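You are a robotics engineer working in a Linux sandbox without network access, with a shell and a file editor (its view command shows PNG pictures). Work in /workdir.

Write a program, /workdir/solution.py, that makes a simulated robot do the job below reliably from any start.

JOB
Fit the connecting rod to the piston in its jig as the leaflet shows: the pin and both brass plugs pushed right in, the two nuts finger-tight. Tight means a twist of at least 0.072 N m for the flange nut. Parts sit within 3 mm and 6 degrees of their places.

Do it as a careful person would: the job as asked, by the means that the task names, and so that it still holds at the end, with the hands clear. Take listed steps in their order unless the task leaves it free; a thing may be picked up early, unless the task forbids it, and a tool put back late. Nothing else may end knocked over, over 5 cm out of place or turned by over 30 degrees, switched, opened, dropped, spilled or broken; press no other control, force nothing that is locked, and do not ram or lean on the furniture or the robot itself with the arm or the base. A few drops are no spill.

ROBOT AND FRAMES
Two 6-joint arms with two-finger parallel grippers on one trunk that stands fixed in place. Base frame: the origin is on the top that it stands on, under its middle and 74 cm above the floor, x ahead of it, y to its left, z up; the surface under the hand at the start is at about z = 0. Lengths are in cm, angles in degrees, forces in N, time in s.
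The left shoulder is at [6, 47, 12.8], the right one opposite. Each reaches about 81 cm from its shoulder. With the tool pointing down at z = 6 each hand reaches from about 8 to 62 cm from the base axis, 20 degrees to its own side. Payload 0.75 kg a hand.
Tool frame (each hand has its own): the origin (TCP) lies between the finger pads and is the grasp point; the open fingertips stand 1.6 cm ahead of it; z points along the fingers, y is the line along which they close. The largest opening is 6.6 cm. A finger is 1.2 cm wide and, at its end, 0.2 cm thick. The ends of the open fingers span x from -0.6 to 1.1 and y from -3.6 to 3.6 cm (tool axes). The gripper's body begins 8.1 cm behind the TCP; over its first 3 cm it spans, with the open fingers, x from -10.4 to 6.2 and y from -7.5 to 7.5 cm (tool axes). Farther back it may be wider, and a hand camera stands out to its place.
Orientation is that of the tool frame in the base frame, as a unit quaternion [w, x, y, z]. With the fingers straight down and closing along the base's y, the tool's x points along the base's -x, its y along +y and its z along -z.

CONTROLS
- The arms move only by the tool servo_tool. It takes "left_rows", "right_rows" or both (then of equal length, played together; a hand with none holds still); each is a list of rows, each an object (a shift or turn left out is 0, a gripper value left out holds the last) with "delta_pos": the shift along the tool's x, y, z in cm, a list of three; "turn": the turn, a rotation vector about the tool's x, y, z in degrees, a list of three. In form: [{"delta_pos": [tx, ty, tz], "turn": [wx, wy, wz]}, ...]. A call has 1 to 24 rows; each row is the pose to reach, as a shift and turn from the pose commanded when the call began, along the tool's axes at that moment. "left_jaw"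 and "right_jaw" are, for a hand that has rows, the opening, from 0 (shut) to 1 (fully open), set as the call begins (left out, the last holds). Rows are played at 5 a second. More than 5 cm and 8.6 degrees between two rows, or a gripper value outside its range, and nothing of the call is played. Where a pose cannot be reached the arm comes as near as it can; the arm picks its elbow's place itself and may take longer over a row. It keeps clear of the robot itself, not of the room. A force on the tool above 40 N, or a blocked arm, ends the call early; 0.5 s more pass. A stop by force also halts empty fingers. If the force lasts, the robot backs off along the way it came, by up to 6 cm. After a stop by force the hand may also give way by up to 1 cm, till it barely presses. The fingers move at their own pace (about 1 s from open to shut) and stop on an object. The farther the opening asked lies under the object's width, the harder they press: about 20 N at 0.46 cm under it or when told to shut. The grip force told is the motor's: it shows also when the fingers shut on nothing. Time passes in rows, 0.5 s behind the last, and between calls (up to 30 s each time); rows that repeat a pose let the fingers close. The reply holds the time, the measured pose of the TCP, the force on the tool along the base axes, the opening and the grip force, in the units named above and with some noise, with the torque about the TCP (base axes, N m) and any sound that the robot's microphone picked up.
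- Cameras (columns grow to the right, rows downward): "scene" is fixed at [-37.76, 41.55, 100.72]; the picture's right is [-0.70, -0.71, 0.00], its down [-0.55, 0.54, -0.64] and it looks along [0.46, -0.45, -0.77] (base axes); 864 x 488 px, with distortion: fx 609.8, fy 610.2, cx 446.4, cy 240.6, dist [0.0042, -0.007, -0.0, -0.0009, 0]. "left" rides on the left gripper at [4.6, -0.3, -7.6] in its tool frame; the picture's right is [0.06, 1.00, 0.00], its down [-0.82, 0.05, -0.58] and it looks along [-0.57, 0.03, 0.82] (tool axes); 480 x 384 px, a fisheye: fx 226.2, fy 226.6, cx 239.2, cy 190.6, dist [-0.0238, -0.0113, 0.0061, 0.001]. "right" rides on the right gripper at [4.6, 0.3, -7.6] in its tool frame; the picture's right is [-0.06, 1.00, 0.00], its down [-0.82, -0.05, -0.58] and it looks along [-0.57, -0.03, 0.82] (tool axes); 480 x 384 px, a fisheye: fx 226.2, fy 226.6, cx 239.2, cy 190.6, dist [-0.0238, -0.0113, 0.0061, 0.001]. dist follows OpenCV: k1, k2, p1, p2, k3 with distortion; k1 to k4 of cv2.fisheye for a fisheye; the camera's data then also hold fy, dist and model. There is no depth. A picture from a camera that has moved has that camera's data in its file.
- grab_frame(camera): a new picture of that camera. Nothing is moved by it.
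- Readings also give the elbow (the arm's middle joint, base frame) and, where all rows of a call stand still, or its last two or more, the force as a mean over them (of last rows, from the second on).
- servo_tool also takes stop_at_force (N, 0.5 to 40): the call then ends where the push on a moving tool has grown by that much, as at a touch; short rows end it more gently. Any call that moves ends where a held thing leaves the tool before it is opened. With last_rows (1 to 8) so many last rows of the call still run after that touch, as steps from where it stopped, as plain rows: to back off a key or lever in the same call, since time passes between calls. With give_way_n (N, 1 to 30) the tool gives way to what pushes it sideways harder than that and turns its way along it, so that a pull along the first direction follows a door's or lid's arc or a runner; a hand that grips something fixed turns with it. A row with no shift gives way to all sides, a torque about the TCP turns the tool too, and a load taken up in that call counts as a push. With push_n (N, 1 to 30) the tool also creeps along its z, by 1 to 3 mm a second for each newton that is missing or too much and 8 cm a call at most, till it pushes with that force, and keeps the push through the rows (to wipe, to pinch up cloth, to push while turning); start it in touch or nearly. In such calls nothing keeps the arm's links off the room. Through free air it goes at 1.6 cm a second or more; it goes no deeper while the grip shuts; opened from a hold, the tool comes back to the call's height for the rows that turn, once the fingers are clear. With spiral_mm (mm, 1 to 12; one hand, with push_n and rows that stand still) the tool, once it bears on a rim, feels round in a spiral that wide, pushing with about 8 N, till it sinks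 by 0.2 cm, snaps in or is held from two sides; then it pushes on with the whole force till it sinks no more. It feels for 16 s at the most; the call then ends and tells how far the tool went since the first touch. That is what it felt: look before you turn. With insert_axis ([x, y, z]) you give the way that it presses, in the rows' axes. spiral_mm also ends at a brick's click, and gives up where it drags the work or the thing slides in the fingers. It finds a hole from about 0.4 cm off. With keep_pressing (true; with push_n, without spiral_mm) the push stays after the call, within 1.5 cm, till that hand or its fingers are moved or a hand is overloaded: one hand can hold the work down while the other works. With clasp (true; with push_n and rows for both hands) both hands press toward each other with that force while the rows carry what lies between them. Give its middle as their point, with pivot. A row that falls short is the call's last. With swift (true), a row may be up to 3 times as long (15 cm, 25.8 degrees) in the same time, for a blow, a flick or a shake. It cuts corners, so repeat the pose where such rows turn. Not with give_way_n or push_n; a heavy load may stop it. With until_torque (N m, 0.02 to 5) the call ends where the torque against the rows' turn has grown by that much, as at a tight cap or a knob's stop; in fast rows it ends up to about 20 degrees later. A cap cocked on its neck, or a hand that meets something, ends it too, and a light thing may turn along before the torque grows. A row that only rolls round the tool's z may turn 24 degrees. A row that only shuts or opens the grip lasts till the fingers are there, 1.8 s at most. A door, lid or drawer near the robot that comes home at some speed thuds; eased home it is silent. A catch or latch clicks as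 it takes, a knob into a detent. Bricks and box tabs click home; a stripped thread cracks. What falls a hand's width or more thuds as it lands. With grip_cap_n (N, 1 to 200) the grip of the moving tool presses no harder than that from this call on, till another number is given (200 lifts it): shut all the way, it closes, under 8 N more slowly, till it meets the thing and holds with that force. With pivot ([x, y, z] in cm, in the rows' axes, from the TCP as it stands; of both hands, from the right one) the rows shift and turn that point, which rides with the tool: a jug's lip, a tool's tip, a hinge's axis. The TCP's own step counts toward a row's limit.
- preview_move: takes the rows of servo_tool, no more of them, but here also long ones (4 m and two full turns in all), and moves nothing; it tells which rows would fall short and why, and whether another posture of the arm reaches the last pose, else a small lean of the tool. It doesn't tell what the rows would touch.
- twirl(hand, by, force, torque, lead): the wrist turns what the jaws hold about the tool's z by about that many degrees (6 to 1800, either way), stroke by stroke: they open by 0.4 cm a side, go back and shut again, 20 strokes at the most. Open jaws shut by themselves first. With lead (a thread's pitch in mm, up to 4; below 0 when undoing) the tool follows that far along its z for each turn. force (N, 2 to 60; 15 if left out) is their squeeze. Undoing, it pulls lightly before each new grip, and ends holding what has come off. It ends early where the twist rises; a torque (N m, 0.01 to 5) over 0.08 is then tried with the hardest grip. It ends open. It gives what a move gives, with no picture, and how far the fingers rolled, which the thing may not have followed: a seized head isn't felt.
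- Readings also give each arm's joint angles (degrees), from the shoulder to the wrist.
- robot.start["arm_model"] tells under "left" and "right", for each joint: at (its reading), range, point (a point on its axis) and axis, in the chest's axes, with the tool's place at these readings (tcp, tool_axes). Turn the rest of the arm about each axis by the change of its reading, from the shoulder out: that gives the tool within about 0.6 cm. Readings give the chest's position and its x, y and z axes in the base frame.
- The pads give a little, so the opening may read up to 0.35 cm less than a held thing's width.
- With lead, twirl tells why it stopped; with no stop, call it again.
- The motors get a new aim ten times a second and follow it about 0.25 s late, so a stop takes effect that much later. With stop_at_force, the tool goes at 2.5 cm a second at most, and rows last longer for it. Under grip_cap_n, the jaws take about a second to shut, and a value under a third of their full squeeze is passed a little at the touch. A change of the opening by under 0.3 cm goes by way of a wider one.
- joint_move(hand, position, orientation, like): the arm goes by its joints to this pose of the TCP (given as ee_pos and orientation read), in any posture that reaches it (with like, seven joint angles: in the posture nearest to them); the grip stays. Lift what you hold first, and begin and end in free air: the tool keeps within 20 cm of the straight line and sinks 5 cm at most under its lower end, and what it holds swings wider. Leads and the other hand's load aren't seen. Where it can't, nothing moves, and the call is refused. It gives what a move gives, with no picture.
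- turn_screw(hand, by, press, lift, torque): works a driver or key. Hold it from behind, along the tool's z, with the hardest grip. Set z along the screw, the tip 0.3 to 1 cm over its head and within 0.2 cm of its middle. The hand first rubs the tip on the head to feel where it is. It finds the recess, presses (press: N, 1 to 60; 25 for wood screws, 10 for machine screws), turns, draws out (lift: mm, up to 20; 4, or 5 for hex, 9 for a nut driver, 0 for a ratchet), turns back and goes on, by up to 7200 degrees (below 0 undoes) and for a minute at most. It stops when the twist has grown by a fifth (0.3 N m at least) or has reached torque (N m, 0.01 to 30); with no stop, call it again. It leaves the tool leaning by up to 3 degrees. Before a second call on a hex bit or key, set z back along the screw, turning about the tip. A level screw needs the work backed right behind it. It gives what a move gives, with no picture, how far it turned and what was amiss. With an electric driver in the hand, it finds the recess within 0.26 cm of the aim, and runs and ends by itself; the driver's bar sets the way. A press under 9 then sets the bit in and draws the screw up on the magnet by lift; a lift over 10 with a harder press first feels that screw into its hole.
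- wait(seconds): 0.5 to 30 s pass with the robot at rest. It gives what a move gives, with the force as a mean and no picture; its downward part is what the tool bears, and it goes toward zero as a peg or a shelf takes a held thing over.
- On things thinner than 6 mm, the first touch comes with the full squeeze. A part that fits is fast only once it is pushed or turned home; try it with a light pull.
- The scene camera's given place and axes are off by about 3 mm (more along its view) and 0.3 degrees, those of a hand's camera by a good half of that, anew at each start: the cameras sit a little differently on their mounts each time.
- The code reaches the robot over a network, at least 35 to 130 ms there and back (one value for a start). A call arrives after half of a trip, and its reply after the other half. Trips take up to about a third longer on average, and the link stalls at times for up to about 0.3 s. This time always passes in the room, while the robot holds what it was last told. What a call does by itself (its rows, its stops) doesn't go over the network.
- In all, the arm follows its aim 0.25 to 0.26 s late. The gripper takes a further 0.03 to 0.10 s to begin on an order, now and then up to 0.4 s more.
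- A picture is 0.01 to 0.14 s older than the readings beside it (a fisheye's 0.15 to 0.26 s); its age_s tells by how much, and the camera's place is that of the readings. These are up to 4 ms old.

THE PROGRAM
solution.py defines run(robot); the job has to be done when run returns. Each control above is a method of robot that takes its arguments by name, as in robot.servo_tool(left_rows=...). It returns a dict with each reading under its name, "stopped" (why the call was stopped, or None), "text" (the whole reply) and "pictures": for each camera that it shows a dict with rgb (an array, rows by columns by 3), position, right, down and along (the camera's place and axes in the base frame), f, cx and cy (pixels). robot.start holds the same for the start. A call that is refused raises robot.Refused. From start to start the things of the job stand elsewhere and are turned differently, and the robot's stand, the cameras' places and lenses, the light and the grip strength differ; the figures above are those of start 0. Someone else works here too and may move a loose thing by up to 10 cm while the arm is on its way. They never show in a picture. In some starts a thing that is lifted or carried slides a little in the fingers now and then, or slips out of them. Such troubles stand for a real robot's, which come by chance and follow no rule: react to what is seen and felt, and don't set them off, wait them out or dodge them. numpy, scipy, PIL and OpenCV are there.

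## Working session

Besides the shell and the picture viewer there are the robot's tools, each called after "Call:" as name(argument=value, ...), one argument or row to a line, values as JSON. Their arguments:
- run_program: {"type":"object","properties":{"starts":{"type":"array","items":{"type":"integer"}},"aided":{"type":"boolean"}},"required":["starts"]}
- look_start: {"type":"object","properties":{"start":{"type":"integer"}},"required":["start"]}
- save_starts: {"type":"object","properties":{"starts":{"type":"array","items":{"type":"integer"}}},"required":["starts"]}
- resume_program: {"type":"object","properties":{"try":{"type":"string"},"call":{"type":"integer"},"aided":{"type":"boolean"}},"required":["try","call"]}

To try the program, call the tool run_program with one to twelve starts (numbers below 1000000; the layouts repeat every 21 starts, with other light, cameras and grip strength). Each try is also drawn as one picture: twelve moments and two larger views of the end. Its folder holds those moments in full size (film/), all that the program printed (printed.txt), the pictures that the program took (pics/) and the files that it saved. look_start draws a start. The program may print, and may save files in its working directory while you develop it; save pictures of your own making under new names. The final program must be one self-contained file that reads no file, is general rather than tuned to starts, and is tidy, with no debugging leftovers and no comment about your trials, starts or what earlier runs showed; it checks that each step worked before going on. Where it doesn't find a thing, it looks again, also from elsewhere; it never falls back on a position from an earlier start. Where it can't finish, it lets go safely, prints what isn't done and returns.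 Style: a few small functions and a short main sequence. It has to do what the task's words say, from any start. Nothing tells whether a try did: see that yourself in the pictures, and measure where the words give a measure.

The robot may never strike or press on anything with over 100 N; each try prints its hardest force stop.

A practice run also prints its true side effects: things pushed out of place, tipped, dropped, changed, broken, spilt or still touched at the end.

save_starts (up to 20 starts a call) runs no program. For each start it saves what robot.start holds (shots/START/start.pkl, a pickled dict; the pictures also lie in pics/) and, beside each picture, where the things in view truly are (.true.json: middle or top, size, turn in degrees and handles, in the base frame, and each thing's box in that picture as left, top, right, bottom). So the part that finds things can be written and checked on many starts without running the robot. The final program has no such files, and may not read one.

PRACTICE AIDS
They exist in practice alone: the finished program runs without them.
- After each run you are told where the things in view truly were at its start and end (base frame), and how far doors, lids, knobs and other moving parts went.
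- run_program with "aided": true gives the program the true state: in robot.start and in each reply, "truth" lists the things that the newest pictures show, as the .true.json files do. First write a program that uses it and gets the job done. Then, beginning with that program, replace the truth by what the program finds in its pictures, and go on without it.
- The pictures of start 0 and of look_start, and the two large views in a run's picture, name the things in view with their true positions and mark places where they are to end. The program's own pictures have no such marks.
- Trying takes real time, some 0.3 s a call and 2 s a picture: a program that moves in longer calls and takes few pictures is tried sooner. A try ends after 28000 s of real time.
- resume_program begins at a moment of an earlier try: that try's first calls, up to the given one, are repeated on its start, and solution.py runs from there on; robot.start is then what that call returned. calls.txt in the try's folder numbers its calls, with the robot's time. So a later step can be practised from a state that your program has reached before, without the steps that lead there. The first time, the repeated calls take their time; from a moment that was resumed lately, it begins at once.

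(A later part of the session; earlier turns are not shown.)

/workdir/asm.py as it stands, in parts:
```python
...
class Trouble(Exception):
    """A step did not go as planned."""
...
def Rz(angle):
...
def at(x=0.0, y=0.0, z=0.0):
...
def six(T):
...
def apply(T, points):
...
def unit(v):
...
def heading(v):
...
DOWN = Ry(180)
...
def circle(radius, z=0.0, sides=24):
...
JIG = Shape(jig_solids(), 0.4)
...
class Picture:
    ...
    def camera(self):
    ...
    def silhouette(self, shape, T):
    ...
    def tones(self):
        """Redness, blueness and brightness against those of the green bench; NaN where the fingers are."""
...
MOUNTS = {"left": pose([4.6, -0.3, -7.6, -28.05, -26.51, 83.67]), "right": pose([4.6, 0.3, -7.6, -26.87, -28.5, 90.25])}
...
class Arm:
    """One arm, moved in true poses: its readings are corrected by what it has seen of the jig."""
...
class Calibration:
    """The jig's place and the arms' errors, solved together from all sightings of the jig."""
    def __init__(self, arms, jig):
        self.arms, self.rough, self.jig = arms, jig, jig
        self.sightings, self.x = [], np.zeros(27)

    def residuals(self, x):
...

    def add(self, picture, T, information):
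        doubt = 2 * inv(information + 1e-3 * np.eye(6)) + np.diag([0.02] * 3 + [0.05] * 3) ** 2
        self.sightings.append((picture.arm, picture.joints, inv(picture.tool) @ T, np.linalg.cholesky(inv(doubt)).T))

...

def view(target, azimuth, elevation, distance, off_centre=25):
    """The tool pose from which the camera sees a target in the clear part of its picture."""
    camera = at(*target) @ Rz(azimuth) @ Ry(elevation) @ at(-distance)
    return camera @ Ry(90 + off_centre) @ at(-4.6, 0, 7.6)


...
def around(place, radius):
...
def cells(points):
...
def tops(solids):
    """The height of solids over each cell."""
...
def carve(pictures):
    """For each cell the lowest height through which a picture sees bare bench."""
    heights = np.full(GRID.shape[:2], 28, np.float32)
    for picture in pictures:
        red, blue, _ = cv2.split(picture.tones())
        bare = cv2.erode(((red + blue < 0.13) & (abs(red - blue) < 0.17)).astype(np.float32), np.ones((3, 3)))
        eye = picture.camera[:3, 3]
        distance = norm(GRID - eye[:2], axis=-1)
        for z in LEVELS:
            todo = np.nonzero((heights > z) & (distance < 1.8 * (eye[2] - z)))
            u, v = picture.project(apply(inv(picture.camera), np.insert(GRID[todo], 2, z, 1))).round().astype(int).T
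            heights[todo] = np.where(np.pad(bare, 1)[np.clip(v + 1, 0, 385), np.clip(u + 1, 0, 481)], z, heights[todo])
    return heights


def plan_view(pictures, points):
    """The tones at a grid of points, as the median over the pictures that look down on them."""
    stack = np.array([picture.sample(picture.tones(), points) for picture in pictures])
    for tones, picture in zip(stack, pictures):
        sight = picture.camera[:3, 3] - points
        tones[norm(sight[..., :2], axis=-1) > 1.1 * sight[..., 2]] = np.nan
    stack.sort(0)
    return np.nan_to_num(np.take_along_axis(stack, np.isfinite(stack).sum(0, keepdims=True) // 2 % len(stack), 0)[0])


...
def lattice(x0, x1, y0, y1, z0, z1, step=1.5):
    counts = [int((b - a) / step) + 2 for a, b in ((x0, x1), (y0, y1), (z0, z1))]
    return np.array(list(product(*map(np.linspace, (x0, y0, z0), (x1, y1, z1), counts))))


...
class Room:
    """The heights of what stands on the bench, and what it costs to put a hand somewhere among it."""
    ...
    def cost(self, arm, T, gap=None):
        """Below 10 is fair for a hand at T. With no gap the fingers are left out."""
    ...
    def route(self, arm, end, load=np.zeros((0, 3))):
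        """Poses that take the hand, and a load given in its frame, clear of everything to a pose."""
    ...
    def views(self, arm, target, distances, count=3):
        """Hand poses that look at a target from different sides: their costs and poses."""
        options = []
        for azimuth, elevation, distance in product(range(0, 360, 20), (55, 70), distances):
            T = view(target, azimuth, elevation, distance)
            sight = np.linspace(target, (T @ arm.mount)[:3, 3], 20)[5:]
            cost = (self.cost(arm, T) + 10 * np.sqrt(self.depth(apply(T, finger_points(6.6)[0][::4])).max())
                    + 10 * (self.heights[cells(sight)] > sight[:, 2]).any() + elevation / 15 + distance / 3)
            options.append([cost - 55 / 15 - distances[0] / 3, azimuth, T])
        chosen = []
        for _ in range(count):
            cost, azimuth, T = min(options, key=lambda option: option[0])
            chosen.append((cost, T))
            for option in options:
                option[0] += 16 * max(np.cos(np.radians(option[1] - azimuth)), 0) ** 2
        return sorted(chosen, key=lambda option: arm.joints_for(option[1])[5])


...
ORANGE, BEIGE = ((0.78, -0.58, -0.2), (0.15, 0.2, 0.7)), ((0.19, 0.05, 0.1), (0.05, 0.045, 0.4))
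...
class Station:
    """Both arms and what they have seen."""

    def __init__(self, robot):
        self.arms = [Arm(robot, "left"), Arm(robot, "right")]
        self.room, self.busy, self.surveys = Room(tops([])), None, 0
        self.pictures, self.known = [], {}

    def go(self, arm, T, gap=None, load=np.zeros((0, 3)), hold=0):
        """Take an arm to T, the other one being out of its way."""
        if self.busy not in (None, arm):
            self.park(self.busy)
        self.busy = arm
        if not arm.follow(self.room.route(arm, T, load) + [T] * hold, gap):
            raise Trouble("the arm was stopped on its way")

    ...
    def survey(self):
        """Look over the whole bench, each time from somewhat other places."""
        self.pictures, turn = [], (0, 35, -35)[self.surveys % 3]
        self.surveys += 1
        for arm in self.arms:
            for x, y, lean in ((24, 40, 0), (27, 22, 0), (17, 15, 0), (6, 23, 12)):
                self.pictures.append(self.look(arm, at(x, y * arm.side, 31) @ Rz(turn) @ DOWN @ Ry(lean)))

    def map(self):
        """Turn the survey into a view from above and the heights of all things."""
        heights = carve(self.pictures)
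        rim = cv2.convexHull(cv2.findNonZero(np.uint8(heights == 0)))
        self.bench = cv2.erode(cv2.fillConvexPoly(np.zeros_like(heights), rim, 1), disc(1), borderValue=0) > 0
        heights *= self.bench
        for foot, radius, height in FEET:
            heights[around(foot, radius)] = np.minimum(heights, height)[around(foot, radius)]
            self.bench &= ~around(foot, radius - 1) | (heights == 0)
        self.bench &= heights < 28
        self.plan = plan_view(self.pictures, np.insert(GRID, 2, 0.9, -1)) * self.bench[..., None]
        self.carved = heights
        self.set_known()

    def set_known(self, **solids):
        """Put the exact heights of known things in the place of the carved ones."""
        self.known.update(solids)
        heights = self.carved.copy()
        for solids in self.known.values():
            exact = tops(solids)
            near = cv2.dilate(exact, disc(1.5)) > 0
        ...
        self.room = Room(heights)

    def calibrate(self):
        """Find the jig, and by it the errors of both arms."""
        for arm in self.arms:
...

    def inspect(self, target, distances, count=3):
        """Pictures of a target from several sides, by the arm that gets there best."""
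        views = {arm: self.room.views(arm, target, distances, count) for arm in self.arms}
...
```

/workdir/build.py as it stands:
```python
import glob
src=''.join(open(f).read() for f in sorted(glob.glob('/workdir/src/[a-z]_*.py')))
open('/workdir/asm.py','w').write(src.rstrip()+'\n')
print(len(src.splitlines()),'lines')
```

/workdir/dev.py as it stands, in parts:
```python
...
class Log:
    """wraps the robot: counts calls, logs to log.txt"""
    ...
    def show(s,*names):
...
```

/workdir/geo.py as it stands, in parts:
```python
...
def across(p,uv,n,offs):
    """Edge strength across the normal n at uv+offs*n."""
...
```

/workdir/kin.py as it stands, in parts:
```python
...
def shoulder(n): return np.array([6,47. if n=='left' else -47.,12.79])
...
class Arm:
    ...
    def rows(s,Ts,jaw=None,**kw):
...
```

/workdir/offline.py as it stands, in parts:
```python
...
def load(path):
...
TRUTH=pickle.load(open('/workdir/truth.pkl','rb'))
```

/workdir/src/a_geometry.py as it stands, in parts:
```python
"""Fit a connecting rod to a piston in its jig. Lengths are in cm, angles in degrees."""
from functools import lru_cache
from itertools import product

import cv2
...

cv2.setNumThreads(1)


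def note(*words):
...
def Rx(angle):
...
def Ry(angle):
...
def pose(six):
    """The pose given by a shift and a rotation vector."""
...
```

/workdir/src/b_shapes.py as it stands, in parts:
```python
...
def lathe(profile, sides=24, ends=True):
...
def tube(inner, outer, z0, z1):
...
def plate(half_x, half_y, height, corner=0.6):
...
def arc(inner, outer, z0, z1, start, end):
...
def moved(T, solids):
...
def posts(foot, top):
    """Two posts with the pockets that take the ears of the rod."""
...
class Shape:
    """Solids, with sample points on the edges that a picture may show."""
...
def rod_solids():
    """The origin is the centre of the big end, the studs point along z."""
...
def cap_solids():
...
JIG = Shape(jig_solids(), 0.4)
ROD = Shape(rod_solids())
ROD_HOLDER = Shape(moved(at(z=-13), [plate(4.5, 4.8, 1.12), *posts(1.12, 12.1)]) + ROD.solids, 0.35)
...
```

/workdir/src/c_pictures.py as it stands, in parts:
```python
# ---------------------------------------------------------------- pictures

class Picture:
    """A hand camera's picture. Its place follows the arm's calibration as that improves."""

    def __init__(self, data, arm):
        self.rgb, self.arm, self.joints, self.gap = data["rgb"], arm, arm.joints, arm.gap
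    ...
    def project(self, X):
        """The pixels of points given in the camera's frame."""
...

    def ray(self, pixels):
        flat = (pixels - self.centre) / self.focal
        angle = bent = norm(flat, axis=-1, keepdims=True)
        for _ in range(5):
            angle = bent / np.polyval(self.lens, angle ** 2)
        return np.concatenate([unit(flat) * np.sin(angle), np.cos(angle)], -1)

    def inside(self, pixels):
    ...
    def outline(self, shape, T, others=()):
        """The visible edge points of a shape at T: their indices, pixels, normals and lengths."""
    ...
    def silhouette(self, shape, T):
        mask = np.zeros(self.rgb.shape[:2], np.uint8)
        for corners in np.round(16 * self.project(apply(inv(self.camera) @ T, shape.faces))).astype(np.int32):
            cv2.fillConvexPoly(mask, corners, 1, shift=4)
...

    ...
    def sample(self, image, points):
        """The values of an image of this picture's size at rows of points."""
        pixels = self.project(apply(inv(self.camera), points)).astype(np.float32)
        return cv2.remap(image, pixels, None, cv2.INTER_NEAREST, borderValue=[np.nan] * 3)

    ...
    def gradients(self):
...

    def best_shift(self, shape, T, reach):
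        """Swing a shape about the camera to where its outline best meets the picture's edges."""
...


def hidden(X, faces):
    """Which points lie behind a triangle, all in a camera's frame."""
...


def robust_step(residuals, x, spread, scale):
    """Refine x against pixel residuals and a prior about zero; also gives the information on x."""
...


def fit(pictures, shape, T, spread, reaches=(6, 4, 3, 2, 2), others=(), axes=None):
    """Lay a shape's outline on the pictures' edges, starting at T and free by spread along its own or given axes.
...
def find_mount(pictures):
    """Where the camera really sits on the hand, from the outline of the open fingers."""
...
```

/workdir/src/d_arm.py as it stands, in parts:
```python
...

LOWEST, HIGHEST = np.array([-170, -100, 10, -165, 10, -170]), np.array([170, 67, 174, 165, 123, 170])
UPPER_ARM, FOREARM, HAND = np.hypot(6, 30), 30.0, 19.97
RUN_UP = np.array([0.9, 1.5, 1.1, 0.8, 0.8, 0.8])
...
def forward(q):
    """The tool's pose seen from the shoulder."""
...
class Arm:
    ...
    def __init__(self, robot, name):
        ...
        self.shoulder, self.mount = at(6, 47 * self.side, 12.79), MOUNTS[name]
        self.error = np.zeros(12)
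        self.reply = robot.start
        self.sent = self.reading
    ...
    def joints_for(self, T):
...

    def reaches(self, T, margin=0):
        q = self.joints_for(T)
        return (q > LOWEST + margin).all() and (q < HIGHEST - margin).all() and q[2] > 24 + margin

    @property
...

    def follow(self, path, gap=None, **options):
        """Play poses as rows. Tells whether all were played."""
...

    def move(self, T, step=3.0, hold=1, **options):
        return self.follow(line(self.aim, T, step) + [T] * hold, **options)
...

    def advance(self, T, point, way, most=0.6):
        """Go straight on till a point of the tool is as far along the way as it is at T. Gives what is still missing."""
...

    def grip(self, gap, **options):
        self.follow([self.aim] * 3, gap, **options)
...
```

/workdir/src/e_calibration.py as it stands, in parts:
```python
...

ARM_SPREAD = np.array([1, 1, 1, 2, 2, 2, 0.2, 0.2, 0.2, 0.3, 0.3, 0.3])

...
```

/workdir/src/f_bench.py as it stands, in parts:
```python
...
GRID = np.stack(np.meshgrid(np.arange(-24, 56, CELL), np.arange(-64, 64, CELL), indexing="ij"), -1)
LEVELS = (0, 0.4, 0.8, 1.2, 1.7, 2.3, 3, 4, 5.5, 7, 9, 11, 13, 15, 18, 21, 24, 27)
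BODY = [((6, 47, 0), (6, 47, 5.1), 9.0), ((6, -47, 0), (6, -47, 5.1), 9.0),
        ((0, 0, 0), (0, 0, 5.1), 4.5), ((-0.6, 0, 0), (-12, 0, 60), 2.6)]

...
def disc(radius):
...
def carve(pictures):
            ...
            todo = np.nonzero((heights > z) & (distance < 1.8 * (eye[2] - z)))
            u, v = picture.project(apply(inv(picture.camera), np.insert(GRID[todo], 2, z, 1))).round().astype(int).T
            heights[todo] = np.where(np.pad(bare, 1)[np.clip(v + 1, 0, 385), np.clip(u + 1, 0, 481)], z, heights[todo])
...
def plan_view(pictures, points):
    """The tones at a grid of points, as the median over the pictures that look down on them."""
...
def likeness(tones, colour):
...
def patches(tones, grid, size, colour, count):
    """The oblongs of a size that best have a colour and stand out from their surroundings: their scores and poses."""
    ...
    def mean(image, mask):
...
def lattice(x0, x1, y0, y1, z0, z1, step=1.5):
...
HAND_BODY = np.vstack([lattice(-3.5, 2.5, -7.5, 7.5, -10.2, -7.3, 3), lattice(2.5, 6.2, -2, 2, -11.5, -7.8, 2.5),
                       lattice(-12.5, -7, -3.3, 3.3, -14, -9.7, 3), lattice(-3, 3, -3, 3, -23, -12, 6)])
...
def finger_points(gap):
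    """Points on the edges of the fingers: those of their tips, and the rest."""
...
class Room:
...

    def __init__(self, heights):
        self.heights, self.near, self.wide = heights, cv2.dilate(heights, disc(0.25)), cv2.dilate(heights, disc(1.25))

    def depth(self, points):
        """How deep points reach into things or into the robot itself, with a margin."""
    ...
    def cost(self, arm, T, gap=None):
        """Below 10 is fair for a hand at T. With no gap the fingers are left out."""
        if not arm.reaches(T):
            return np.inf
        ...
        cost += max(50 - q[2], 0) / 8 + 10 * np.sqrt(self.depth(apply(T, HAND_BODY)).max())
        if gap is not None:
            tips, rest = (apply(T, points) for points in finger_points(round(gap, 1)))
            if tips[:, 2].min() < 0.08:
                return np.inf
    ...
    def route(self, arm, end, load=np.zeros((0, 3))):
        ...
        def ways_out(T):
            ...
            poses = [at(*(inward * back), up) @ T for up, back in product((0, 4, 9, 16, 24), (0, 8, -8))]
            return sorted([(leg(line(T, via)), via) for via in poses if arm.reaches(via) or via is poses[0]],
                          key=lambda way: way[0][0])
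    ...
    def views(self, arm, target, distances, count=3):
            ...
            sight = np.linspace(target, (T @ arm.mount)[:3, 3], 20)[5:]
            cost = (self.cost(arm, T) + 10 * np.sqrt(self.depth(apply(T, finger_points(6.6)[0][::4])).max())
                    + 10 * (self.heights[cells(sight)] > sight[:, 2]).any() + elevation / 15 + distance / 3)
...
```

```bash
cd /workdir && python - <<'EOF'
import re
p='src/c_pictures.py'; s=open(p).read()
a=s.index('    def best_shift('); b=s.index('def hidden(')
s=s[:a]+'''    @lru_cache(maxsize=3)
    def edge_fields(self):
        """The strength of edges (0 to 1) across each of eight directions."""
        gx, gy = self.gradients()
        strengths = [np.maximum(norm(gx * c + gy * s, axis=2) - norm(gy * c - gx * s, axis=2), 0)
                     for c, s, _ in np.float32(circle(1, sides=16)[:8])]
        return [np.pad(cv2.GaussianBlur(g / (g + 5), (0, 0), 1), SWEEP) for g in strengths]

    def votes(self, shape, T, shifts):
        """How much of a shape's outline meets edges after each of some shifts, and how long that outline is."""
        _, pixels, normals, lengths = self.outline(shape, T)
        directions = np.round(np.arctan2(normals[:, 1], normals[:, 0]) * 8 / np.pi).astype(int) % 8
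        fields, size = self.edge_fields(), 2 * SWEEP + 1
        votes = np.zeros((size, size), np.float32)
        for k, (u, v), length in zip(directions, pixels.round().astype(int), np.float32(lengths)):
            votes += length * fields[k][v:v + size, u:u + size]
        middle = apply(T, shape.points.mean(0))
        u, v = np.clip(self.pixels(middle + shifts) - self.pixels(middle), -SWEEP, SWEEP).round().astype(int).T
        return votes[v + SWEEP, u + SWEEP], lengths.sum()


'''+s[b:]
s=s.replace('''# ---------------------------------------------------------------- pictures

''','''# ---------------------------------------------------------------- pictures

SWEEP = 32


''')
s=s.replace('''    def ray(self, pixels):
        flat = (pixels - self.centre) / self.focal
        angle = bent = norm(flat, axis=-1, keepdims=True)
        for _ in range(5):
            angle = bent / np.polyval(self.lens, angle ** 2)
        return np.concatenate([unit(flat) * np.sin(angle), np.cos(angle)], -1)
''','''    def pixels(self, points):
        return self.project(apply(inv(self.camera), points))
''')
s=s.replace('''        for corners in np.round(16 * self.project(apply(inv(self.camera) @ T, shape.faces))).astype(np.int32):''','''        for corners in np.round(16 * self.pixels(apply(T, shape.faces))).astype(np.int32):''')
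s=s.replace('''        pixels = self.project(apply(inv(self.camera), points)).astype(np.float32)
        return cv2.remap(image, pixels, None, cv2.INTER_NEAREST, borderValue=[np.nan] * 3)''','''        return cv2.remap(image, np.float32(self.pixels(points)), None, cv2.INTER_NEAREST, borderValue=[np.nan] * 3)''')
s=s.replace('''def robust_step(''','''def search(pictures, shape, poses, shifts):
    """Each pose, shifted to where the shape's outline best meets the pictures' edges; the best come first."""
    results = []
    for T in poses:
        votes, lengths = zip(*[picture.votes(shape, T, shifts) for picture in pictures])
        scores = sum(votes) / (sum(lengths) + 30)
        results.append((scores.max(), at(*shifts[scores.argmax()]) @ T))
    return [T for _, T in sorted(results, key=lambda result: -result[0])]


def robust_step(''')
open(p,'w').write(s)
p='src/f_bench.py'; s=open(p).read()
s=s.replace("picture.project(apply(inv(picture.camera), np.insert(GRID[todo], 2, z, 1)))","picture.pixels(np.insert(GRID[todo], 2, z, 1))")
open(p,'w').write(s)
EOF
python build.py
cat >> offline.py <<'EOF'
import json,glob
def run_pictures(run):
    """Pictures rebuilt from a run folder"""
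    class R: pass
    arms={}; pics=[]
    for n in('left','right'):
        a=Arm.__new__(Arm); a.name=n; a.side=1 if n=='left' else -1; a.shoulder=at(6,47*a.side,12.79); a.mount=MOUNTS[n]; a.error=np.zeros(12); arms[n]=a
    for f in sorted(glob.glob(f'/workdir/runs/{run}/pics/*.json')):
        n=f.split('_')[-1][:-5]
        if n not in arms: continue
        d=json.load(open(f)); d['rgb']=cv2.imread(f[:-5]+'.png')[:,:,::-1].copy(); C=np.eye(4); C[:3]=np.array([d['right'],d['down'],d['along'],d['position']]).T
        T=C@inv(MOUNTS[n]); x,y,z,w=Rotation.from_matrix(T[:3,:3]).as_quat(); a=arms[n]
        a.reply={n+'_orientation':[w,x,y,z],n+'_ee_pos':T[:3,3],n+'_gripper_width':6.58}; p=Picture(d,a); p.file=f; pics.append(p)
    return list(arms.values()),pics
EOF
cat > t_jig.py <<'EOF'
from offline import *
import sys
for s in (21,22,23,25,33,35):
    arms,pics=run_pictures(f'024_start{s}'); st=Station.__new__(Station); st.arms=arms; st.pictures=pics[2:10]; st.known={}
    for a in arms: a.mount=find_mount([p for p in st.pictures if p.arm is a])
    st.map(); c=patches(st.plan,GRID,(13.2,13.2),BEIGE,3); tr=[t['centre'] for t in TRUTH[s%21] if t['name']=='piston']
    print(s,tr,[(round(float(sc),2),six(T)[[0,1,5]]) for sc,T in c]); t0=time.time()
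    for i in (2,6):
        p=st.pictures[i]; c1=patches(plan_view([p],np.insert(GRID,2,1,-1)[60:260,140:380]),GRID[60:260,140:380],(13.2,13.2),BEIGE,2)
        print('   single',[(round(float(sc),2),six(T)[[0,1,5]]) for sc,T in c1])
        R=search([p],JIG,[T@Rz(y) for _,T in c for y in range(0,180,15)],lattice(-4,4,-4,4,0,0,.12))
        print('   ',[(round(f[1],2),six(f[0])[[0,1,5]]) for f in [fit([p],JIG,T,[2,2,2,4,4,4],(8,6,4,3,2,2)) for T in R[:4]]],time.time()-t0)
EOF
python t_jig.py
```

```text
859 lines
21 [[16.0, -5.0, 7.1]] [(0.25, array([16.75, -5.  , 90.  ])), (0.12, array([ 21.25, -32.75,   0.  ])), (0.09, array([31.75,  4.25,  0.  ]))]
   single [(0.19, array([16.75, -4.5 , 90.  ])), (0.04, array([ 6.25, -3.25, 75.  ]))]
    [(np.float64(0.64), array([16.93, -5.62, 88.38])), (np.float64(0.64), array([ 16.93,  -5.63, -91.77])), (np.float64(0.64), array([16.93, -5.64, 88.57])), (np.float64(0.4), array([ 16.72,  -5.78, 117.78]))] 1.4513311386108398
   single [(0.26, array([17., -5.,  0.])), (0.1, array([ 37.75, -29.  ,   0.  ]))]
    [(np.float64(0.51), array([16.99, -4.85, 91.16])), (np.float64(0.39), array([  17.03,   -4.9 , -179.22])), (np.float64(0.51), array([17.03, -4.9 , 90.86])), (np.float64(0.58), array([ 17.04,  -4.89, -89.37]))] 2.805851697921753
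22 [[14.0, -10.0, 7.1]] [(0.22, array([13., -9.,  0.])), (0.08, array([  9.25, -62.75,  90.  ])), (0.07, array([  7.5, -24. ,  90. ]))]
   single [(0.2, array([14.75, -9.75, 90.  ])), (0.09, array([ 39.5 ,   7.25, 135.  ]))]
    [(np.float64(0.56), array([ 14.71, -10.21,  90.69])), (np.float64(0.56), array([ 14.72, -10.22,  90.91])), (np.float64(0.42), array([ 14.72, -10.21,   1.  ])), (np.float64(0.56), array([ 14.71, -10.22,  90.49]))] 1.7796034812927246
   single [(0.25, array([12.75, -8.75,  0.  ])), (0.18, array([ 40.  ,  -7.75, 120.  ]))]
    [(np.float64(0.62), array([12.88, -8.97, 92.59])), (np.float64(0.62), array([12.88, -8.97, 92.67])), (np.float64(0.61), array([12.89, -8.97, 92.46])), (np.float64(0.38), array([12.88, -8.98,  2.6 ]))] 3.528938055038452
23 [[14.0, -10.0, 7.1]] [(0.13, array([ 13. , -10.5,  60. ])), (0.09, array([ 10.75,  15.25, 135.  ])), (0.07, array([ 37.5, -23.5,  45. ]))]
   single [(0.2, array([15.5, -9.5, 90. ])), (0.07, array([13.75, 14.75, 90.  ]))]
    [(np.float64(0.58), array([ 15.79, -10.19,  88.53])), (np.float64(0.58), array([ 15.79, -10.19,  88.36])), (np.float64(0.57), array([ 15.79, -10.19,  88.84])), (np.float64(0.4), array([ 15.78, -10.24, 178.73]))] 1.5001075267791748
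   single [(0.29, array([40. , -7.5, 90. ])), (0.17, array([12. , -8.5,  0. ]))]
    [(np.float64(0.58), array([12.05, -8.66, 84.22])), (np.float64(0.36), array([12.36, -8.71, 84.05])), (np.float64(0.27), array([12.42, -8.56, 65.06])), (np.float64(0.31), array([ 12.48,  -8.92, 167.73]))] 3.269547700881958
25 [[11.0, 5.0, 7.1]] [(0.19, array([10.75,  6.5 , 90.  ])), (0.09, array([ 19., -21., 105.])), (0.08, array([-10.,  -6., 120.]))]
   single [(0.24, array([11.25,  6.5 , 90.  ])), (0.11, array([ 28.  , -11.25,  90.  ]))]
    [(np.float64(0.66), array([11.05,  6.31, 87.49])), (np.float64(0.65), array([ 11.05,   6.31, -92.61])), (np.float64(0.45), array([ 11.07,   6.31, 177.62])), (np.float64(0.49), array([11.09,  6.25, 90.18]))] 1.651329755783081
   single [(0.16, array([13.25,  2.  ,  0.  ])), (0.08, array([ 31., -15., 105.]))]
    [(np.float64(0.58), array([13.15,  2.26, 91.08])), (np.float64(0.58), array([13.15,  2.26, 91.27])), (np.float64(0.58), array([ 13.14,   2.26, -89.04])), (np.float64(0.29), array([  12.62,    3.36, -165.43]))] 3.297642946243286
33 [[16.0, 0.0, 7.1]] [(0.22, array([17. ,  0.5, 90. ])), (0.08, array([ 23.25, -24.5 ,   0.  ])), (0.07, array([36.25, 18.5 , 45.  ]))]
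   single [(0.2, array([16.75,  0.5 , 90.  ])), (0.06, array([ 16.  ,  19.25, 165.  ]))]
    [(np.float64(0.57), array([16.85,  0.29, 91.25])), (np.float64(0.57), array([16.86,  0.28, 91.43])), (np.float64(0.39), array([  16.88,    0.33, -178.03])), (np.float64(0.57), array([ 16.85,   0.29, -88.95]))] 1.775696039199829
   single [(0.23, array([18.25, -0.5 , 90.  ])), (0.08, array([ 17. ,  17.5, 165. ]))]
    [(np.float64(0.57), array([18.29, -0.34, 90.4 ])), (np.float64(0.39), array([  18.26,   -0.36, -179.13])), (np.float64(0.57), array([18.29, -0.34, 90.5 ])), (np.float64(0.56), array([ 18.29,  -0.34, -89.71]))] 3.483903646469116
35 [[16.0, 0.0, 7.1]] [(0.16, array([-9.5 ,  6.25, 45.  ])), (0.15, array([ 15.5 ,  -2.25, 165.  ])), (0.08, array([31. ,  7.5, 90. ]))]
   single [(0.17, array([13.5 ,  0.25, 90.  ])), (0.05, array([30.75,  8.5 ,  0.  ]))]
    [(np.float64(0.57), array([ 13.53,  -0.2 , -88.5 ])), (np.float64(0.56), array([ 13.53,  -0.21, -88.34])), (np.float64(0.35), array([  13.52,   -0.23, -178.61])), (np.float64(0.42), array([ 13.62,   0.01, -92.81]))] 1.3553268909454346
   single [(0.24, array([18.25, -2.75, 90.  ])), (0.09, array([21.5, 14.5, 60. ]))]
    [(np.float64(0.55), array([ 18.55,  -2.24, -89.19])), (np.float64(0.47), array([ 18.53,  -2.21, -88.7 ])), (np.float64(0.36), array([  18.5 ,   -2.21, -179.14])), (np.float64(0.49), array([ 18.56,  -2.19, -90.11]))] 2.6337149143218994
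```

```bash
cd /workdir && grep -n -B2 -A14 "preview" runs/020_start9/solution.py | head -50; python - <<'EOF'
import pickle,collections
d=pickle.load(open('/workdir/runs/020_start9/prev.pkl','rb'))
print(type(d),len(d)); 
c=collections.Counter()
for r in d[:400]:
    t=[x for x in r if isinstance(x,str)]
    c[t[0][:400]]+=1
for k,v in c.most_common(5): print(v,k)
r=pickle.load(open('/workdir/tmp/rows.pkl','rb')); print(len(r),r[0])
EOF
```

```text
21-        cm=[R.shoulder@forward(R.joints_for(P)) for P in path]
22-        rows=[six(inv(R.sent)@C) for C in cm]
23:        try: txt=raw.preview_move(right_rows=[{"delta_pos": list(d[:3]), "turn": list(d[3:])} for d in rows])['text']
24-        except raw.Refused as e: txt='REFUSED '+str(e)
25-        out.append((cm,txt)); pickle.dump(out,open('prev.pkl','wb'))
26-    note(len(out),time.time()-t0)
<class 'list'> 400
236 every row is in reach
11 right hand would fall short: row 10, 11, 12, 13, 14 (row 10: the arm would meet the robot's body; short by 0.5 cm and 0.0 degrees; no clear posture reaches the last pose from here)
3 right hand would fall short: row 10, 11, 12, 13, 14 (row 10: the arm would meet the robot's body; short by 1.2 cm and 0.0 degrees; no clear posture reaches the last pose from here)
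3 right hand would fall short: row 11, 12, 13, 14 (row 11: the arm would meet the robot's body; short by 1.4 cm and 0.0 degrees; no clear posture reaches the last pose from here)
3 right hand would fall short: row 10, 11, 12, 13, 14 (row 10: the arm would meet the robot's body; short by 0.7 cm and 0.0 degrees; no clear posture reaches the last pose from here)
1879 (array([[-9.56318607e-01, -2.92109486e-01,  1.12592238e-02,
        -4.01798904e-01],
       [-2.92252053e-01,  9.56234569e-01, -1.42894239e-02,
        -1.35655299e+01],
       [-6.59238273e-03, -1.69557732e-02, -9.99834507e-01,
         1.33374920e+01],
       [ 0.00000000e+00,  0.00000000e+00,  0.00000000e+00,
         1.00000000e+00]]), array([101.1181246 ,  -0.17198279, 108.64086628,  -0.49829657,
        72.45956661,  84.28214192]), False, None, 8)
```

```bash
cd /workdir && python - <<'EOF'
p='src/d_arm.py'; s=open(p).read()
s=s.replace('''        self.error = np.zeros(12)
''','''        self.error, self.shunned = np.zeros(12), []
''')
s=s.replace('''    def reaches(self, T, margin=0):
        q = self.joints_for(T)
        return (q > LOWEST + margin).all() and (q < HIGHEST - margin).all() and q[2] > 24 + margin
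''','''    def strain(self, T):
        """How near a pose is to the arm's limits, or to a pose that has failed; infinite where it is out of reach."""
        q = self.joints_for(T)
        slack = np.minimum(q - LOWEST, HIGHEST - q)
        if slack.min() < 0 or norm((T[:3, 3] - HAND * T[:3, 2] - self.shoulder[:3, 3])[:2]) < 13:
            return np.inf
        failures = sum(norm((T - S)[:3] * [8, 8, 8, 1]) < 2.5 for S in self.shunned)
        return (np.maximum([15, 15, 20, 15, 12, 15] - slack, 0) ** 2).sum() / 50 + 20 * failures
''')
s=s.replace("np.array([-170, -100, 10, -165, 10, -170]), np.array([170, 67, 174, 165, 123, 170])","np.array([-170, -100, 24, -165, 10, -170]), np.array([170, 67, 176, 165, 123, 170])")
a=s.index('    def follow('); b=s.index('    def move(')
s=s[:a]+'''    def play(self, steps, gap=None, **options):
        """Play shifts and turns from the last command as rows. Tells whether all were played."""
        if gap is not None:
            options[self.name + "_jaw"] = float(np.clip(gap / OPEN, 0, 1))
        options[self.name + "_rows"] = [{"delta_pos": list(d[:3]), "turn": list(d[3:])} for d in steps]
        self.reply = self.robot.servo_tool(**options)
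        done = not self.reply["stopped"] and "out of reach" not in self.reply["text"]
        self.sent = self.sent @ pose(steps[-1]) if done else self.reading
        return done

    def follow(self, path, gap=None, **options):
        commands = [self.shoulder @ forward(self.joints_for(T)) for T in path]
        return all(self.play([six(inv(self.sent) @ T) for T in commands[first:first + 24]], gap, **options)
                   for first in range(0, len(commands), 24))

    def roll(self, angle, **options):
        angles = [*np.linspace(0, angle, int(abs(angle) / 22) + 2)[1:], angle]
        return self.play([[0, 0, 0, 0, 0, float(a)] for a in angles], **options)

'''+s[b:]
a=s.index('    def advance('); b=s.index('    def grip(')
s=s[:a]+'''    def advance(self, T, point, way):
        """Go straight on, never pressing hard, till a point of the tool is as far along the way as it is at T.

        Gives the distance that is still missing.
        """
        start, origin = self.aim, apply(self.tool, point)
        distance, asked, done = (apply(T, point) - origin) @ way, 0, 0
        for _ in range(12):
            asked = min(asked + distance - done, done + 1)
            free = self.move(at(*(asked * way)) @ start, 0.5, 2)
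            done = (apply(self.tool, point) - origin) @ way
            note("advance", asked, apply(T, point) - apply(self.tool, point), self.reply[self.name + "_force"])
            if distance - done < 0.08 or asked - done > 0.7 or not free:
                break
        return distance - done

'''+s[b:]
s=s.replace("UPPER_ARM, FOREARM, HAND = np.hypot(6, 30), 30.0, 19.97","UPPER_ARM, FOREARM, HAND, OPEN = np.hypot(6, 30), 30.0, 19.97, 6.6")
open(p,'w').write(s)

p='src/f_bench.py'; s=open(p).read()
s=s.replace('''BODY = [((6, 47, 0), (6, 47, 5.1), 9.0), ((6, -47, 0), (6, -47, 5.1), 9.0),
        ((0, 0, 0), (0, 0, 5.1), 4.5), ((-0.6, 0, 0), (-12, 0, 60), 2.6)]''','''BODY = [((6, 47, 0), (6, 47, 5.1), 9.5), ((6, 47, 5), (6, 47, 15), 8), ((6, -47, 0), (6, -47, 5.1), 9.5),
        ((6, -47, 5), (6, -47, 15), 8), ((0, 0, 0), (0, 0, 5.1), 4.5), ((-0.6, 0, 0), (-12, 0, 60), 2.6)]''')
a=s.index('    def __init__(self, heights):'); b=s.index('    def depth(')
s=s[:a]+'''    def __init__(self, heights, floor=0):
        self.heights, self.floor = heights, floor
        self.near, self.wide = cv2.dilate(heights, disc(0.25)), cv2.dilate(heights, disc(1.25))

'''+s[b:]
a=s.index('        if not arm.reaches(T):'); b=s.index('        if gap is not None:')
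s=s[:a]+'''        cost = arm.strain(T)
        if cost == np.inf:
            return cost
        cost += 10 * np.sqrt(self.depth(apply(T, HAND_BODY)).max())
'''+s[b:]
s=s.replace("if tips[:, 2].min() < 0.08:","if tips[:, 2].min() < self.floor + 0.05:")
s=s.replace("if arm.reaches(via) or via is poses[0]]","if arm.strain(via) < 9 or via is poses[0]]")
s=s.replace("finger_points(6.6)","finger_points(OPEN)")
open(p,'w').write(s)
EOF
cat > src/g_parts.py <<'EOF'
# ---------------------------------------------------------------- the parts

STEEL, DARK = ((0.18, 0.13, 0.15), (0.06, 0.05, 0.4)), ((0.2, 0.11, -0.3), (0.06, 0.06, 0.4))
BRASS, COPPER = ((0.3, -0.42, -0.05), (0.13, 0.24, 0.7)), ((0.53, -0.16, -0.2), (0.14, 0.13, 0.7))
ORANGE, BEIGE = ((0.78, -0.58, -0.2), (0.15, 0.2, 0.7)), ((0.19, 0.05, 0.1), (0.05, 0.045, 0.4))
GREY = ((0.16, 0.12, -0.1), (0.05, 0.05, 0.35))
HALVES, ROLLS, AROUND = [Rz(0), Rz(180)], [Rx(a) for a in range(0, 360, 20)], range(0, 360, 30)


class Grip:
    """A way to hold a part: the fingertips reach beyond a point and close along the part's y, turned by across."""

    def __init__(self, point, across, lean, width, reach=0.0, cost=0.0):
        self.pose = at(*point) @ Rz(across) @ Ry(180 - lean) @ at(-0.315, 0, reach - 1.6)
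        self.width, self.cost = width, cost


@dataclass(eq=False)
class Part:
    name: str
    shape: Shape
    colour: tuple
    size: tuple     # of the patch that it makes from above
    lays: list      # its poses on the bench: those it can be used from, then those that need one turn more each
    turns: list     # the turns that leave it as it is
    grips: list     # for fitting it
    spare: list     # for laying it elsewhere


ROD = Part("connecting rod", Shape(rod_solids()), DARK, (12, 2), [[at(z=0.95) @ Ry(90) @ at(z=4)]], HALVES,
           [Grip((0, 0, -2.3), 90, 0, 1.9), Grip((0, 0, -3.1), 90, 0, 1.9, cost=1),
            Grip((0, 0, -5.8), 0, 45, 1.3, 0.9, cost=8)], [])
PIN = Part("pin", Shape(moved(Ry(90), [tube(0.46, 0.8, -2, 2)]), 0.2), STEEL, (4, 1.6), [[at(z=0.8)]],
           [half @ roll for half in HALVES for roll in ROLLS],
           [Grip((-1, 0, -0.32), 0, 40, 1.55), Grip((-1.05, 0, -0.38), 0, 31, 1.55, cost=1)],
           [Grip((0, 0, 0), 0, lean, 1.55, 0.4) for lean in (0, 25)])
PLUG = Part("plug", Shape(moved(Ry(90), [lathe([(0.8, -1), (0.8, -0.15), (0.44, -0.15), (0.44, 1)])]), 0.15),
            BRASS, (1.6, 1.4), [[at(z=0.7) @ Ry(20), at(z=0.8)], [at(z=1) @ Ry(-90)]], ROLLS,
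            [Grip((-0.8, 0, -0.6), 0, 40, 1.5), Grip((-0.88, 0, -0.55), 0, 31, 1.5, cost=1)],
            [Grip((-0.57, 0, 0), 0, lean + 20, 1.5, 0.35) for lean in AROUND])
SHELL = Part("rod shell", Shape(moved(Ry(90), [arc(1.4, 1.55, -0.95, 0.95, -90, 90)]), 0.15), COPPER, (2.6, 1.9),
             [[at(z=1.55), at(z=1.55) @ Rx(60) @ at(y=-0.4)], [Rx(180), at(z=0.95) @ Ry(90) @ at(z=0.8)]], HALVES,
             [Grip((0, side * 0.85, -1.25), 90, lean, 1.85, cost=abs(lean) / 8) for side in (1, -1) for lean in (0, 15, -15)],
             [Grip((0, 0, -1.4), 90, lean, 1.85, 0.4) for lean in AROUND])
MANDREL = Part("mandrel", Shape(moved(Ry(90), [lathe([(1.7, -1.4), (1.7, -1.15), (1.4, -1.15), (1.4, 1.15), (1.7, 1.15),
                                                      (1.7, 1.4)])])), ORANGE, (3.1, 2.8),
               [[at(z=1.7)], [at(z=1.4) @ Ry(90)]], PIN.turns,
               [Grip((0, 0, -0.6), 90, 0, 2.75)], [Grip((0, 0, 0), 0, lean, 3.35, 0.7) for lean in (45, -45)])
CAP = Part("rod cap", Shape(cap_solids(), 0.2), DARK, (6.6, 1.9), [[at()]], HALVES,
           [Grip((0, 0, 1), 90, lean, 1.85, cost=abs(lean) / 8) for lean in (0, 20, -20)],
           [Grip((0, 0, 1), 90, lean, 1.85) for lean in (40, -40)])
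NUT = Part("nut", Shape([lathe([(0.82, 0), (0.82, 0.15)]), lathe([(0.74, 0.15), (0.74, 1.05)], 6),
                         lathe([(0.42, -0.01), (0.42, 1.06)], 12)], 0.15), BRASS, (1.6, 1.4),
           [[at(), at(z=0.25) @ Ry(15)], [at(z=0.72) @ Ry(95) @ at(z=-0.5) @ Rz(30)], [at(z=1.05) @ Rx(180)]],
           [Rz(a) for a in range(0, 360, 60)], [Grip((-0.2, 0, 0.3), 0, 0, 1.3)],
           [Grip((0, 0, 0.35), 0, lean, 1.3, cost=1) for lean in (20, -20)]
           + [Grip((0, 0, 0.1), across, lean, 1.6, 0.3, cost=3) for across in (0, 90) for lean in range(45, 316, 15)])


def colour_share(pictures, part, T):
    """How well the part's silhouette at T is filled with its colour, and set off by it from its surroundings."""
    shares = []
    for picture in pictures:
        inside, alike = picture.silhouette(part.shape, T), likeness(picture.tones(), part.colour)
        rim = cv2.dilate(inside, np.ones((9, 9))) - cv2.dilate(inside, np.ones((3, 3)))
        within, beside = (alike[(mask > 0) & np.isfinite(alike)] for mask in (inside, rim))
        shares.append(within.sum() / (len(within) + 2 * beside.sum() + 1))
    return np.mean(shares)


def match(pictures, part, poses, shifts, spread, count=1):
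    """The best fit of a part from some poses and shifts: its merit and its pose."""
    fits = [fit(pictures, part.shape, T, spread, (4, 3, 2, 2), axes=at())
            for T in search(pictures, part.shape, poses, shifts)[:count]]
    return max([(score * np.sqrt(colour_share(pictures, part, T)), T) for T, score, _ in fits], key=first)


def recognise(pictures, part, place):
    """How a part would have to lie near a place to look as it does in the pictures: the merit and the pose."""
    shifts, level = lattice(-1.1, 1.1, -1.1, 1.1, -0.1, 1.5, 0.1), [0.3, 0.3, 0.3, 0.5, 0.5, 10]
    flat = max([match(pictures, part, [at(*place[:2]) @ Rz(yaw) @ lay for yaw in range(0, 360, 20)], shifts, level, 2)
                for lay in sum(part.lays, [])], key=first)
    middle = at(*apply(flat[1], part.shape.points.mean(0)))
    tilts = [middle @ Rz(way) @ Ry(20) @ Rz(-way) @ inv(middle) @ flat[1] for way in range(0, 360, 45)]
    merit, T = match(pictures, part, [flat[1], *tilts], lattice(*[-0.4, 0.4] * 3, 0.1), [0.3] * 3 + [10] * 3, 3)
    return max(flat, (0.9 * merit, T), key=first)


EOF
python - <<'EOF'
p='/workdir/src/b_shapes.py'; s=open(p).read()
a=s.index('ROD = Shape(')
s=s[:a]+'''HOLDER = Shape(moved(at(z=-13), [plate(4.5, 4.8, 1.12), *posts(1.12, 12.1)]), 0.35)


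'''
open(p,'w').write(s)
p='/workdir/src/a_geometry.py'; s=open(p).read()
s=s.replace("from functools import lru_cache\nfrom itertools import product\n","from dataclasses import dataclass\nfrom functools import lru_cache\nfrom itertools import product\nfrom operator import itemgetter\n")
s=s.replace("cv2.setNumThreads(1)\n","cv2.setNumThreads(1)\nfirst = itemgetter(0)\n")
open(p,'w').write(s)
import re
for f in ('c_pictures','d_arm','f_bench'):
    s=open(f'/workdir/src/{f}.py').read(); print(f,[l.strip() for l in s.split('\n') if re.search(r'\bfirst\b',l)])
EOF
git -C /workdir status 2>/dev/null | head -1; mv src/g_station.py src/h_station.py
```

```text
c_pictures ['"""Each pose, shifted to where the shape\'s outline best meets the pictures\' edges; the best come first."""', 'first = pictures[0]', 'return first.project(apply(inv(first.arm.mount @ pose(x)), points))', 'return first.arm.mount @ pose(x)']
d_arm ['return all(self.play([six(inv(self.sent) @ T) for T in commands[first:first + 24]], gap, **options)', 'for first in range(0, len(commands), 24))']
f_bench ['for ((a, out), first), ((b, back), last) in product(ways_out(arm.aim), ways_out(end)):', 'c, across = leg(arm.swing(first, last))']
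```

```bash
cd /workdir && sed -i 's/key=first/key=RANK/g' src/g_parts.py && sed -i 's/^first = itemgetter(0)/RANK = itemgetter(0)/' src/a_geometry.py && python - <<'EOF'
p='/workdir/src/c_pictures.py'; s=open(p).read()
s=s.replace("sorted(results, key=lambda result: -result[0])","sorted(results, key=RANK, reverse=True)")
open(p,'w').write(s)
p='/workdir/src/f_bench.py'; s=open(p).read()
s=s.replace("min(options, key=lambda option: option[0])","min(options, key=RANK)")
open(p,'w').write(s)
EOF
cat > src/h_station.py <<'EOF'
# ---------------------------------------------------------------- the work station

FEET = (((0, 0), 6, 4), ((6, 47), 12, 1.5), ((6, -47), 12, 1.5), ((-7, 47), 9, 8), ((-7, -47), 9, 8))
JIG_VIEWS = ((90, 45, 34), (125, 55, 30), (60, 60, 29), (90, 68, 27), (105, 50, 29), (75, 50, 29))


class Station:
    """Both arms and what they have seen."""

    def __init__(self, robot):
        self.arms = [Arm(robot, "left"), Arm(robot, "right")]
        self.room, self.busy, self.surveys = Room(tops([])), None, 0
        self.pictures, self.known = [], {}

    def go(self, arm, T, gap=None, load=np.zeros((0, 3)), hold=0):
        """Take an arm to T, the other one being out of its way."""
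        if self.busy not in (None, arm):
            self.park(self.busy)
        self.busy = arm
        if not arm.follow(self.room.route(arm, T, load) + [T] * hold, gap):
            arm.shunned.append(T)
            raise Trouble("the arm was stopped on its way")

    def park(self, arm):
        self.go(arm, at(26, 47 * arm.side, 33) @ DOWN)
        self.busy = None

    def look(self, arm, T):
        self.go(arm, T, OPEN, hold=2)
        return arm.look()

    def survey(self):
        """Look over the whole bench, each time from somewhat other places."""
        turn = (0, 25, -25)[self.surveys % 3]
        self.surveys += 1
        self.pictures = [self.look(arm, at(x, y * arm.side, 31) @ Rz(turn) @ DOWN @ Ry(lean)) for arm in self.arms
                         for x, y, lean in ((24, 40, 0), (27, 22, 0), (17, 15, 0), (6, 23, 12))]

    def map(self):
        """Turn the survey into a view from above and the heights of all things."""
        heights = carve(self.pictures)
        rim = cv2.convexHull(cv2.findNonZero(np.uint8(heights == 0)))
        self.bench = cv2.erode(cv2.fillConvexPoly(np.zeros_like(heights), rim, 1), disc(1), borderValue=0) > 0
        heights *= self.bench
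        for foot, radius, height in FEET:
            heights[around(foot, radius)] = np.minimum(heights, height)[around(foot, radius)]
            self.bench &= ~around(foot, radius - 1) | (heights == 0)
        self.bench &= heights < 28
        self.plan = plan_view(self.pictures, GRID) * self.bench[..., None]
        self.carved = heights
        self.set_known()

    def set_known(self, **solids):
        """Put the exact heights of known things in the place of the carved ones."""
        self.known.update(solids)
        self.exact = tops(sum(self.known.values(), []))
        near = cv2.dilate(self.exact, disc(1.5)) > 0
        self.room = Room(np.where(self.exact > 0, self.exact, np.minimum(self.carved, np.where(near, 3.5, 28))))

    def calibrate(self):
        """Find the jig, and by it the errors of both arms."""
        for arm in self.arms:
            arm.mount = find_mount([picture for picture in self.pictures if picture.arm is arm])
        self.map()
        guesses = [T @ Rz(yaw) for _, T in patches(self.plan, GRID, (13.2, 13.2), BEIGE, 3) for yaw in range(0, 180, 15)]
        self.calibration = None
        for arm, overview in zip(self.arms, self.pictures[2::4]):
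            rough = sight([overview], JIG, guesses, 4)[0]
            rough = at(*rough[:2, 3]) @ Rz(heading(rough[:, 0]) % 180)
            self.calibration = self.calibration or Calibration(self.arms, rough)
            poses = [view([*rough[:2, 3], 9], -azimuth * arm.side, *rest) for azimuth, *rest in JIG_VIEWS]
            for T in [T for T in poses if self.room.cost(arm, T) < 10][:4]:
                self.pictures.append(self.look(arm, T))
                self.calibration.add(self.pictures[-1], *sight(self.pictures[-1:], JIG, [rough], 1))
        self.jig = self.calibration.solve()
        self.known["jig"] = moved(self.jig, JIG.solids)
        self.map()

    def find_holder(self):
        """Gives the pose that the rod has in its holder."""
        fits = []
        for _, T in patches(self.plan, GRID, (9.6, 9), GREY, 3):
            pictures = sorted(self.pictures, key=lambda picture: norm(picture.pixels(T[:3, 3]) - picture.centre))[:3]
            fits.append(sight(pictures, HOLDER, [T @ at(z=13) @ Rz(yaw) for yaw in range(0, 180, 15)], 3, [1, 1, 0.1, 0.3, 0.3, 5]))
        note("holder", [(score, six(T)) for T, score, _ in fits])
        T = max(fits, key=itemgetter(1))[0]
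        self.set_known(holder=moved(T, HOLDER.solids), rod=moved(T, ROD.shape.solids))
        return T

    def inspect(self, target, distances, count=3):
        """Pictures of a target from several sides, by the arm that gets there best."""
        views = {arm: self.room.views(arm, target, distances, count) for arm in self.arms}
        arm = min(self.arms, key=lambda arm: sum(min(cost, 30) for cost, _ in views[arm]) - 3 * (arm is self.busy))
        note("views", arm.name, np.array([cost for cost, _ in views[arm]]))
        return [self.look(arm, T) for cost, T in views[arm] if cost < 25]


EOF
python - <<'EOF'
p='/workdir/src/e_calibration.py'; s=open(p).read()
a=s.index('    def add(self'); b=s.index('def view(')
s=s[:a]+'''    def add(self, picture, T, score, information):
        note("sighting", score, six(T))
        turn = Rz(180 * (T[:3, 0] @ self.rough[:3, 0] < 0))
        doubt = 2 * inv(information + 1e-3 * np.eye(6)) + np.diag([0.02] * 3 + [0.05] * 3) ** 2
        weight = np.linalg.cholesky(inv(doubt)).T @ np.kron(np.eye(2), turn[:3, :3])
        if score > 0.38:
            self.sightings.append((picture.arm, picture.joints, inv(picture.tool) @ T @ turn, weight))

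    def solve(self):
        """Gives the jig's pose and sets the arms' errors."""
        if min(sum(arm is sighting[0] for sighting in self.sightings) for arm in self.arms) < 2:
            raise Trouble("the jig was not seen well enough")
        self.residuals(least_squares(self.residuals, np.zeros(27), max_nfev=15, ftol=1e-3).x)
        return self.jig


def sight(pictures, shape, guesses, count, spread=(2, 2, 2, 4, 4, 4)):
    """The best fit of a large thing that stands within some centimetres of one of the guesses."""
    starts = search(pictures, shape, guesses, lattice(-4, 4, -4, 4, 0, 0, 0.12))[:count]
    return max([fit(pictures, shape, T, spread, (8, 6, 4, 3, 2, 2)) for T in starts], key=itemgetter(1))


'''+s[b:]
s=s.replace("        self.sightings, self.x = [], np.zeros(27)\n","        self.sightings = []\n")
open(p,'w').write(s)
p='/workdir/src/f_bench.py'; s=open(p).read()
s=s.replace('''def plan_view(pictures, points):
    """The tones at a grid of points, as the median over the pictures that look down on them."""
''','''def plan_view(pictures, grid):
    """The tones just above the bench, as the median over the pictures that look down on them."""
    points = np.insert(grid, 2, 0.9, -1)
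''')
s=s.replace('''        sight = picture.camera[:3, 3] - points
        tones[norm(sight[..., :2], axis=-1) > 1.1 * sight[..., 2]] = np.nan''','''        eye = picture.camera[:3, 3]
        tones[norm(grid - eye[:2], axis=-1) > 1.1 * eye[2]] = np.nan''')
s=s.replace("            sight = np.linspace(target","            ray = np.linspace(target").replace("cells(sight)] > sight[:, 2]","cells(ray)] > ray[:, 2]")
s=s.replace("counts = [int((b - a) / step) + 2 for","counts = [int(np.ceil((b - a) / step)) + 1 for")
open(p,'w').write(s)
EOF
python build.py
cat > solution.py <<'EOF'
import sys; sys.path.insert(0,'/workdir')
from dev import *
def run(robot):
    robot=Log(robot); note=robot.note; t0=time.process_time()
    st=Station(robot); st.survey(); st.calibrate(); note('cal',[a.error for a in st.arms],six(st.jig),'cpu',time.process_time()-t0)
    robot.show('piston'); truth={k:list(v) for k,v in robot.truth.items()}
    T0=pickle.load(open('/workdir/truth.pkl','rb'))[int(os.getcwd().split('start')[-1])%21]
    H=st.find_holder()
    out=[]
    try:
        out.append(('rod',H,st.inspect([*H[:2,3],10],(24,30))))
        for t in sorted(T0,key=lambda t:-t['centre'][1]):
            if t['name'] in('gudgeon pin','pin plug','rod shell','setting mandrel','rod cap','flange nut'):
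                note(t['name'],t['centre'])
                try: out.append((t['name'],t,st.inspect([*t['centre'][:2],1.0],(17,22,28))))
                except Trouble as e: note('TROUBLE',e,st.busy.joints)
    finally:
        for a in st.arms: a.robot=None
        st.room=None
        pickle.dump((st,out,truth),open('out.pkl','wb')); note('cpu',time.process_time()-t0)
        import resource; note('MB',resource.getrusage(0).ru_maxrss/1e3)
EOF
cat > t_jig.py <<'EOF'
from offline import *
import asm; asm.note=print
for s in (23,35):
    arms,pics=run_pictures(f'024_start{s}'); st=Station.__new__(Station); st.arms=arms; st.pictures=pics[2:10]; st.known={}
    for a in arms: a.shunned=[]
    it=iter(pics[10:]); st.look=lambda a,T: next(it)
    try: st.calibrate(); print(six(st.jig),[a.error for a in arms]); t0=time.time(); st.find_holder(); print(time.time()-t0,[ (t['centre'],t['yaw']) for t in TRUTH[s%21] if t['name']=='connecting rod'])
    except Exception as e: print('ERR',repr(e))
EOF
python t_jig.py
```

```text
960 lines
sighting 0.562565792743767 [ 15.63 -10.5    0.01  -3.32  -3.74  87.87]
sighting 0.548722757398402 [ 15.63 -10.35  -0.54  -2.91  -3.15  88.99]
sighting 0.5914795170991222 [ 15.51 -11.15   0.44  -3.65  -2.43  88.48]
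sighting 0.5410273393223272 [ 15.49 -10.36  -0.35  -3.27  -3.48  87.97]
sighting 0.5255966015477692 [12.69 -8.64  1.09  5.46  1.75 84.34]
sighting 0.5130010684030611 [13.   -8.12  1.16  4.5   0.55 83.29]
sighting 0.5311983385944798 [ 12.1  -10.11  -0.13   4.13   2.26  83.78]
sighting 0.582652333468058 [12.55 -9.43  0.23  3.53  1.03 83.54]
[ 13.78 -10.31   0.     0.     0.    90.15] [array([ 1.12,  0.01, -0.37, -3.9 ,  1.11, -1.56,  0.05,  0.05, -0.03,  0.09,  0.07,  0.1 ]), array([ 1.1 ,  0.52, -0.08, -3.85,  0.34, -5.7 , -0.05, -0.05,  0.1 ,  0.08,  0.16,  0.1 ])]
holder [(np.float64(0.4313548520608115), array([ -0.86, -26.19,  13.19,  -0.16,  -0.46, 115.27])), (np.float64(0.17039636784044848), array([   6.46,  -67.08,   13.04,    0.09,   -0.09, -145.87])), (np.float64(0.2720435377389469), array([ 15.51, -12.32,  12.94,  -0.44,  -0.15,  90.41]))]
4.112447261810303 [([-0.7, -26.0, 9.0], 115.0)]
sighting 0.4968775316799903 [15.1   3.29 -2.97  6.62  0.93 92.39]
sighting 0.557082066506882 [14.08  2.13 -1.39  4.75  2.36 91.96]
sighting 0.4283947851557269 [14.41  3.36 -2.    3.96  0.89 92.97]
sighting 0.5207163895087221 [14.5   2.87 -1.98  4.94  1.61 92.27]
sighting 0.4864578473226116 [19.46  0.88  1.83 -3.65 -3.59 90.94]
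ERR StopIteration()
```

```bash
cd /workdir && sed -i 's/ARM_SPREAD = np.array(\[1, 1, 1, 2, 2, 2,/ARM_SPREAD = np.array([1, 1, 1, 3, 2.5, 3,/' src/e_calibration.py && python build.py
```

```text
960 lines
```

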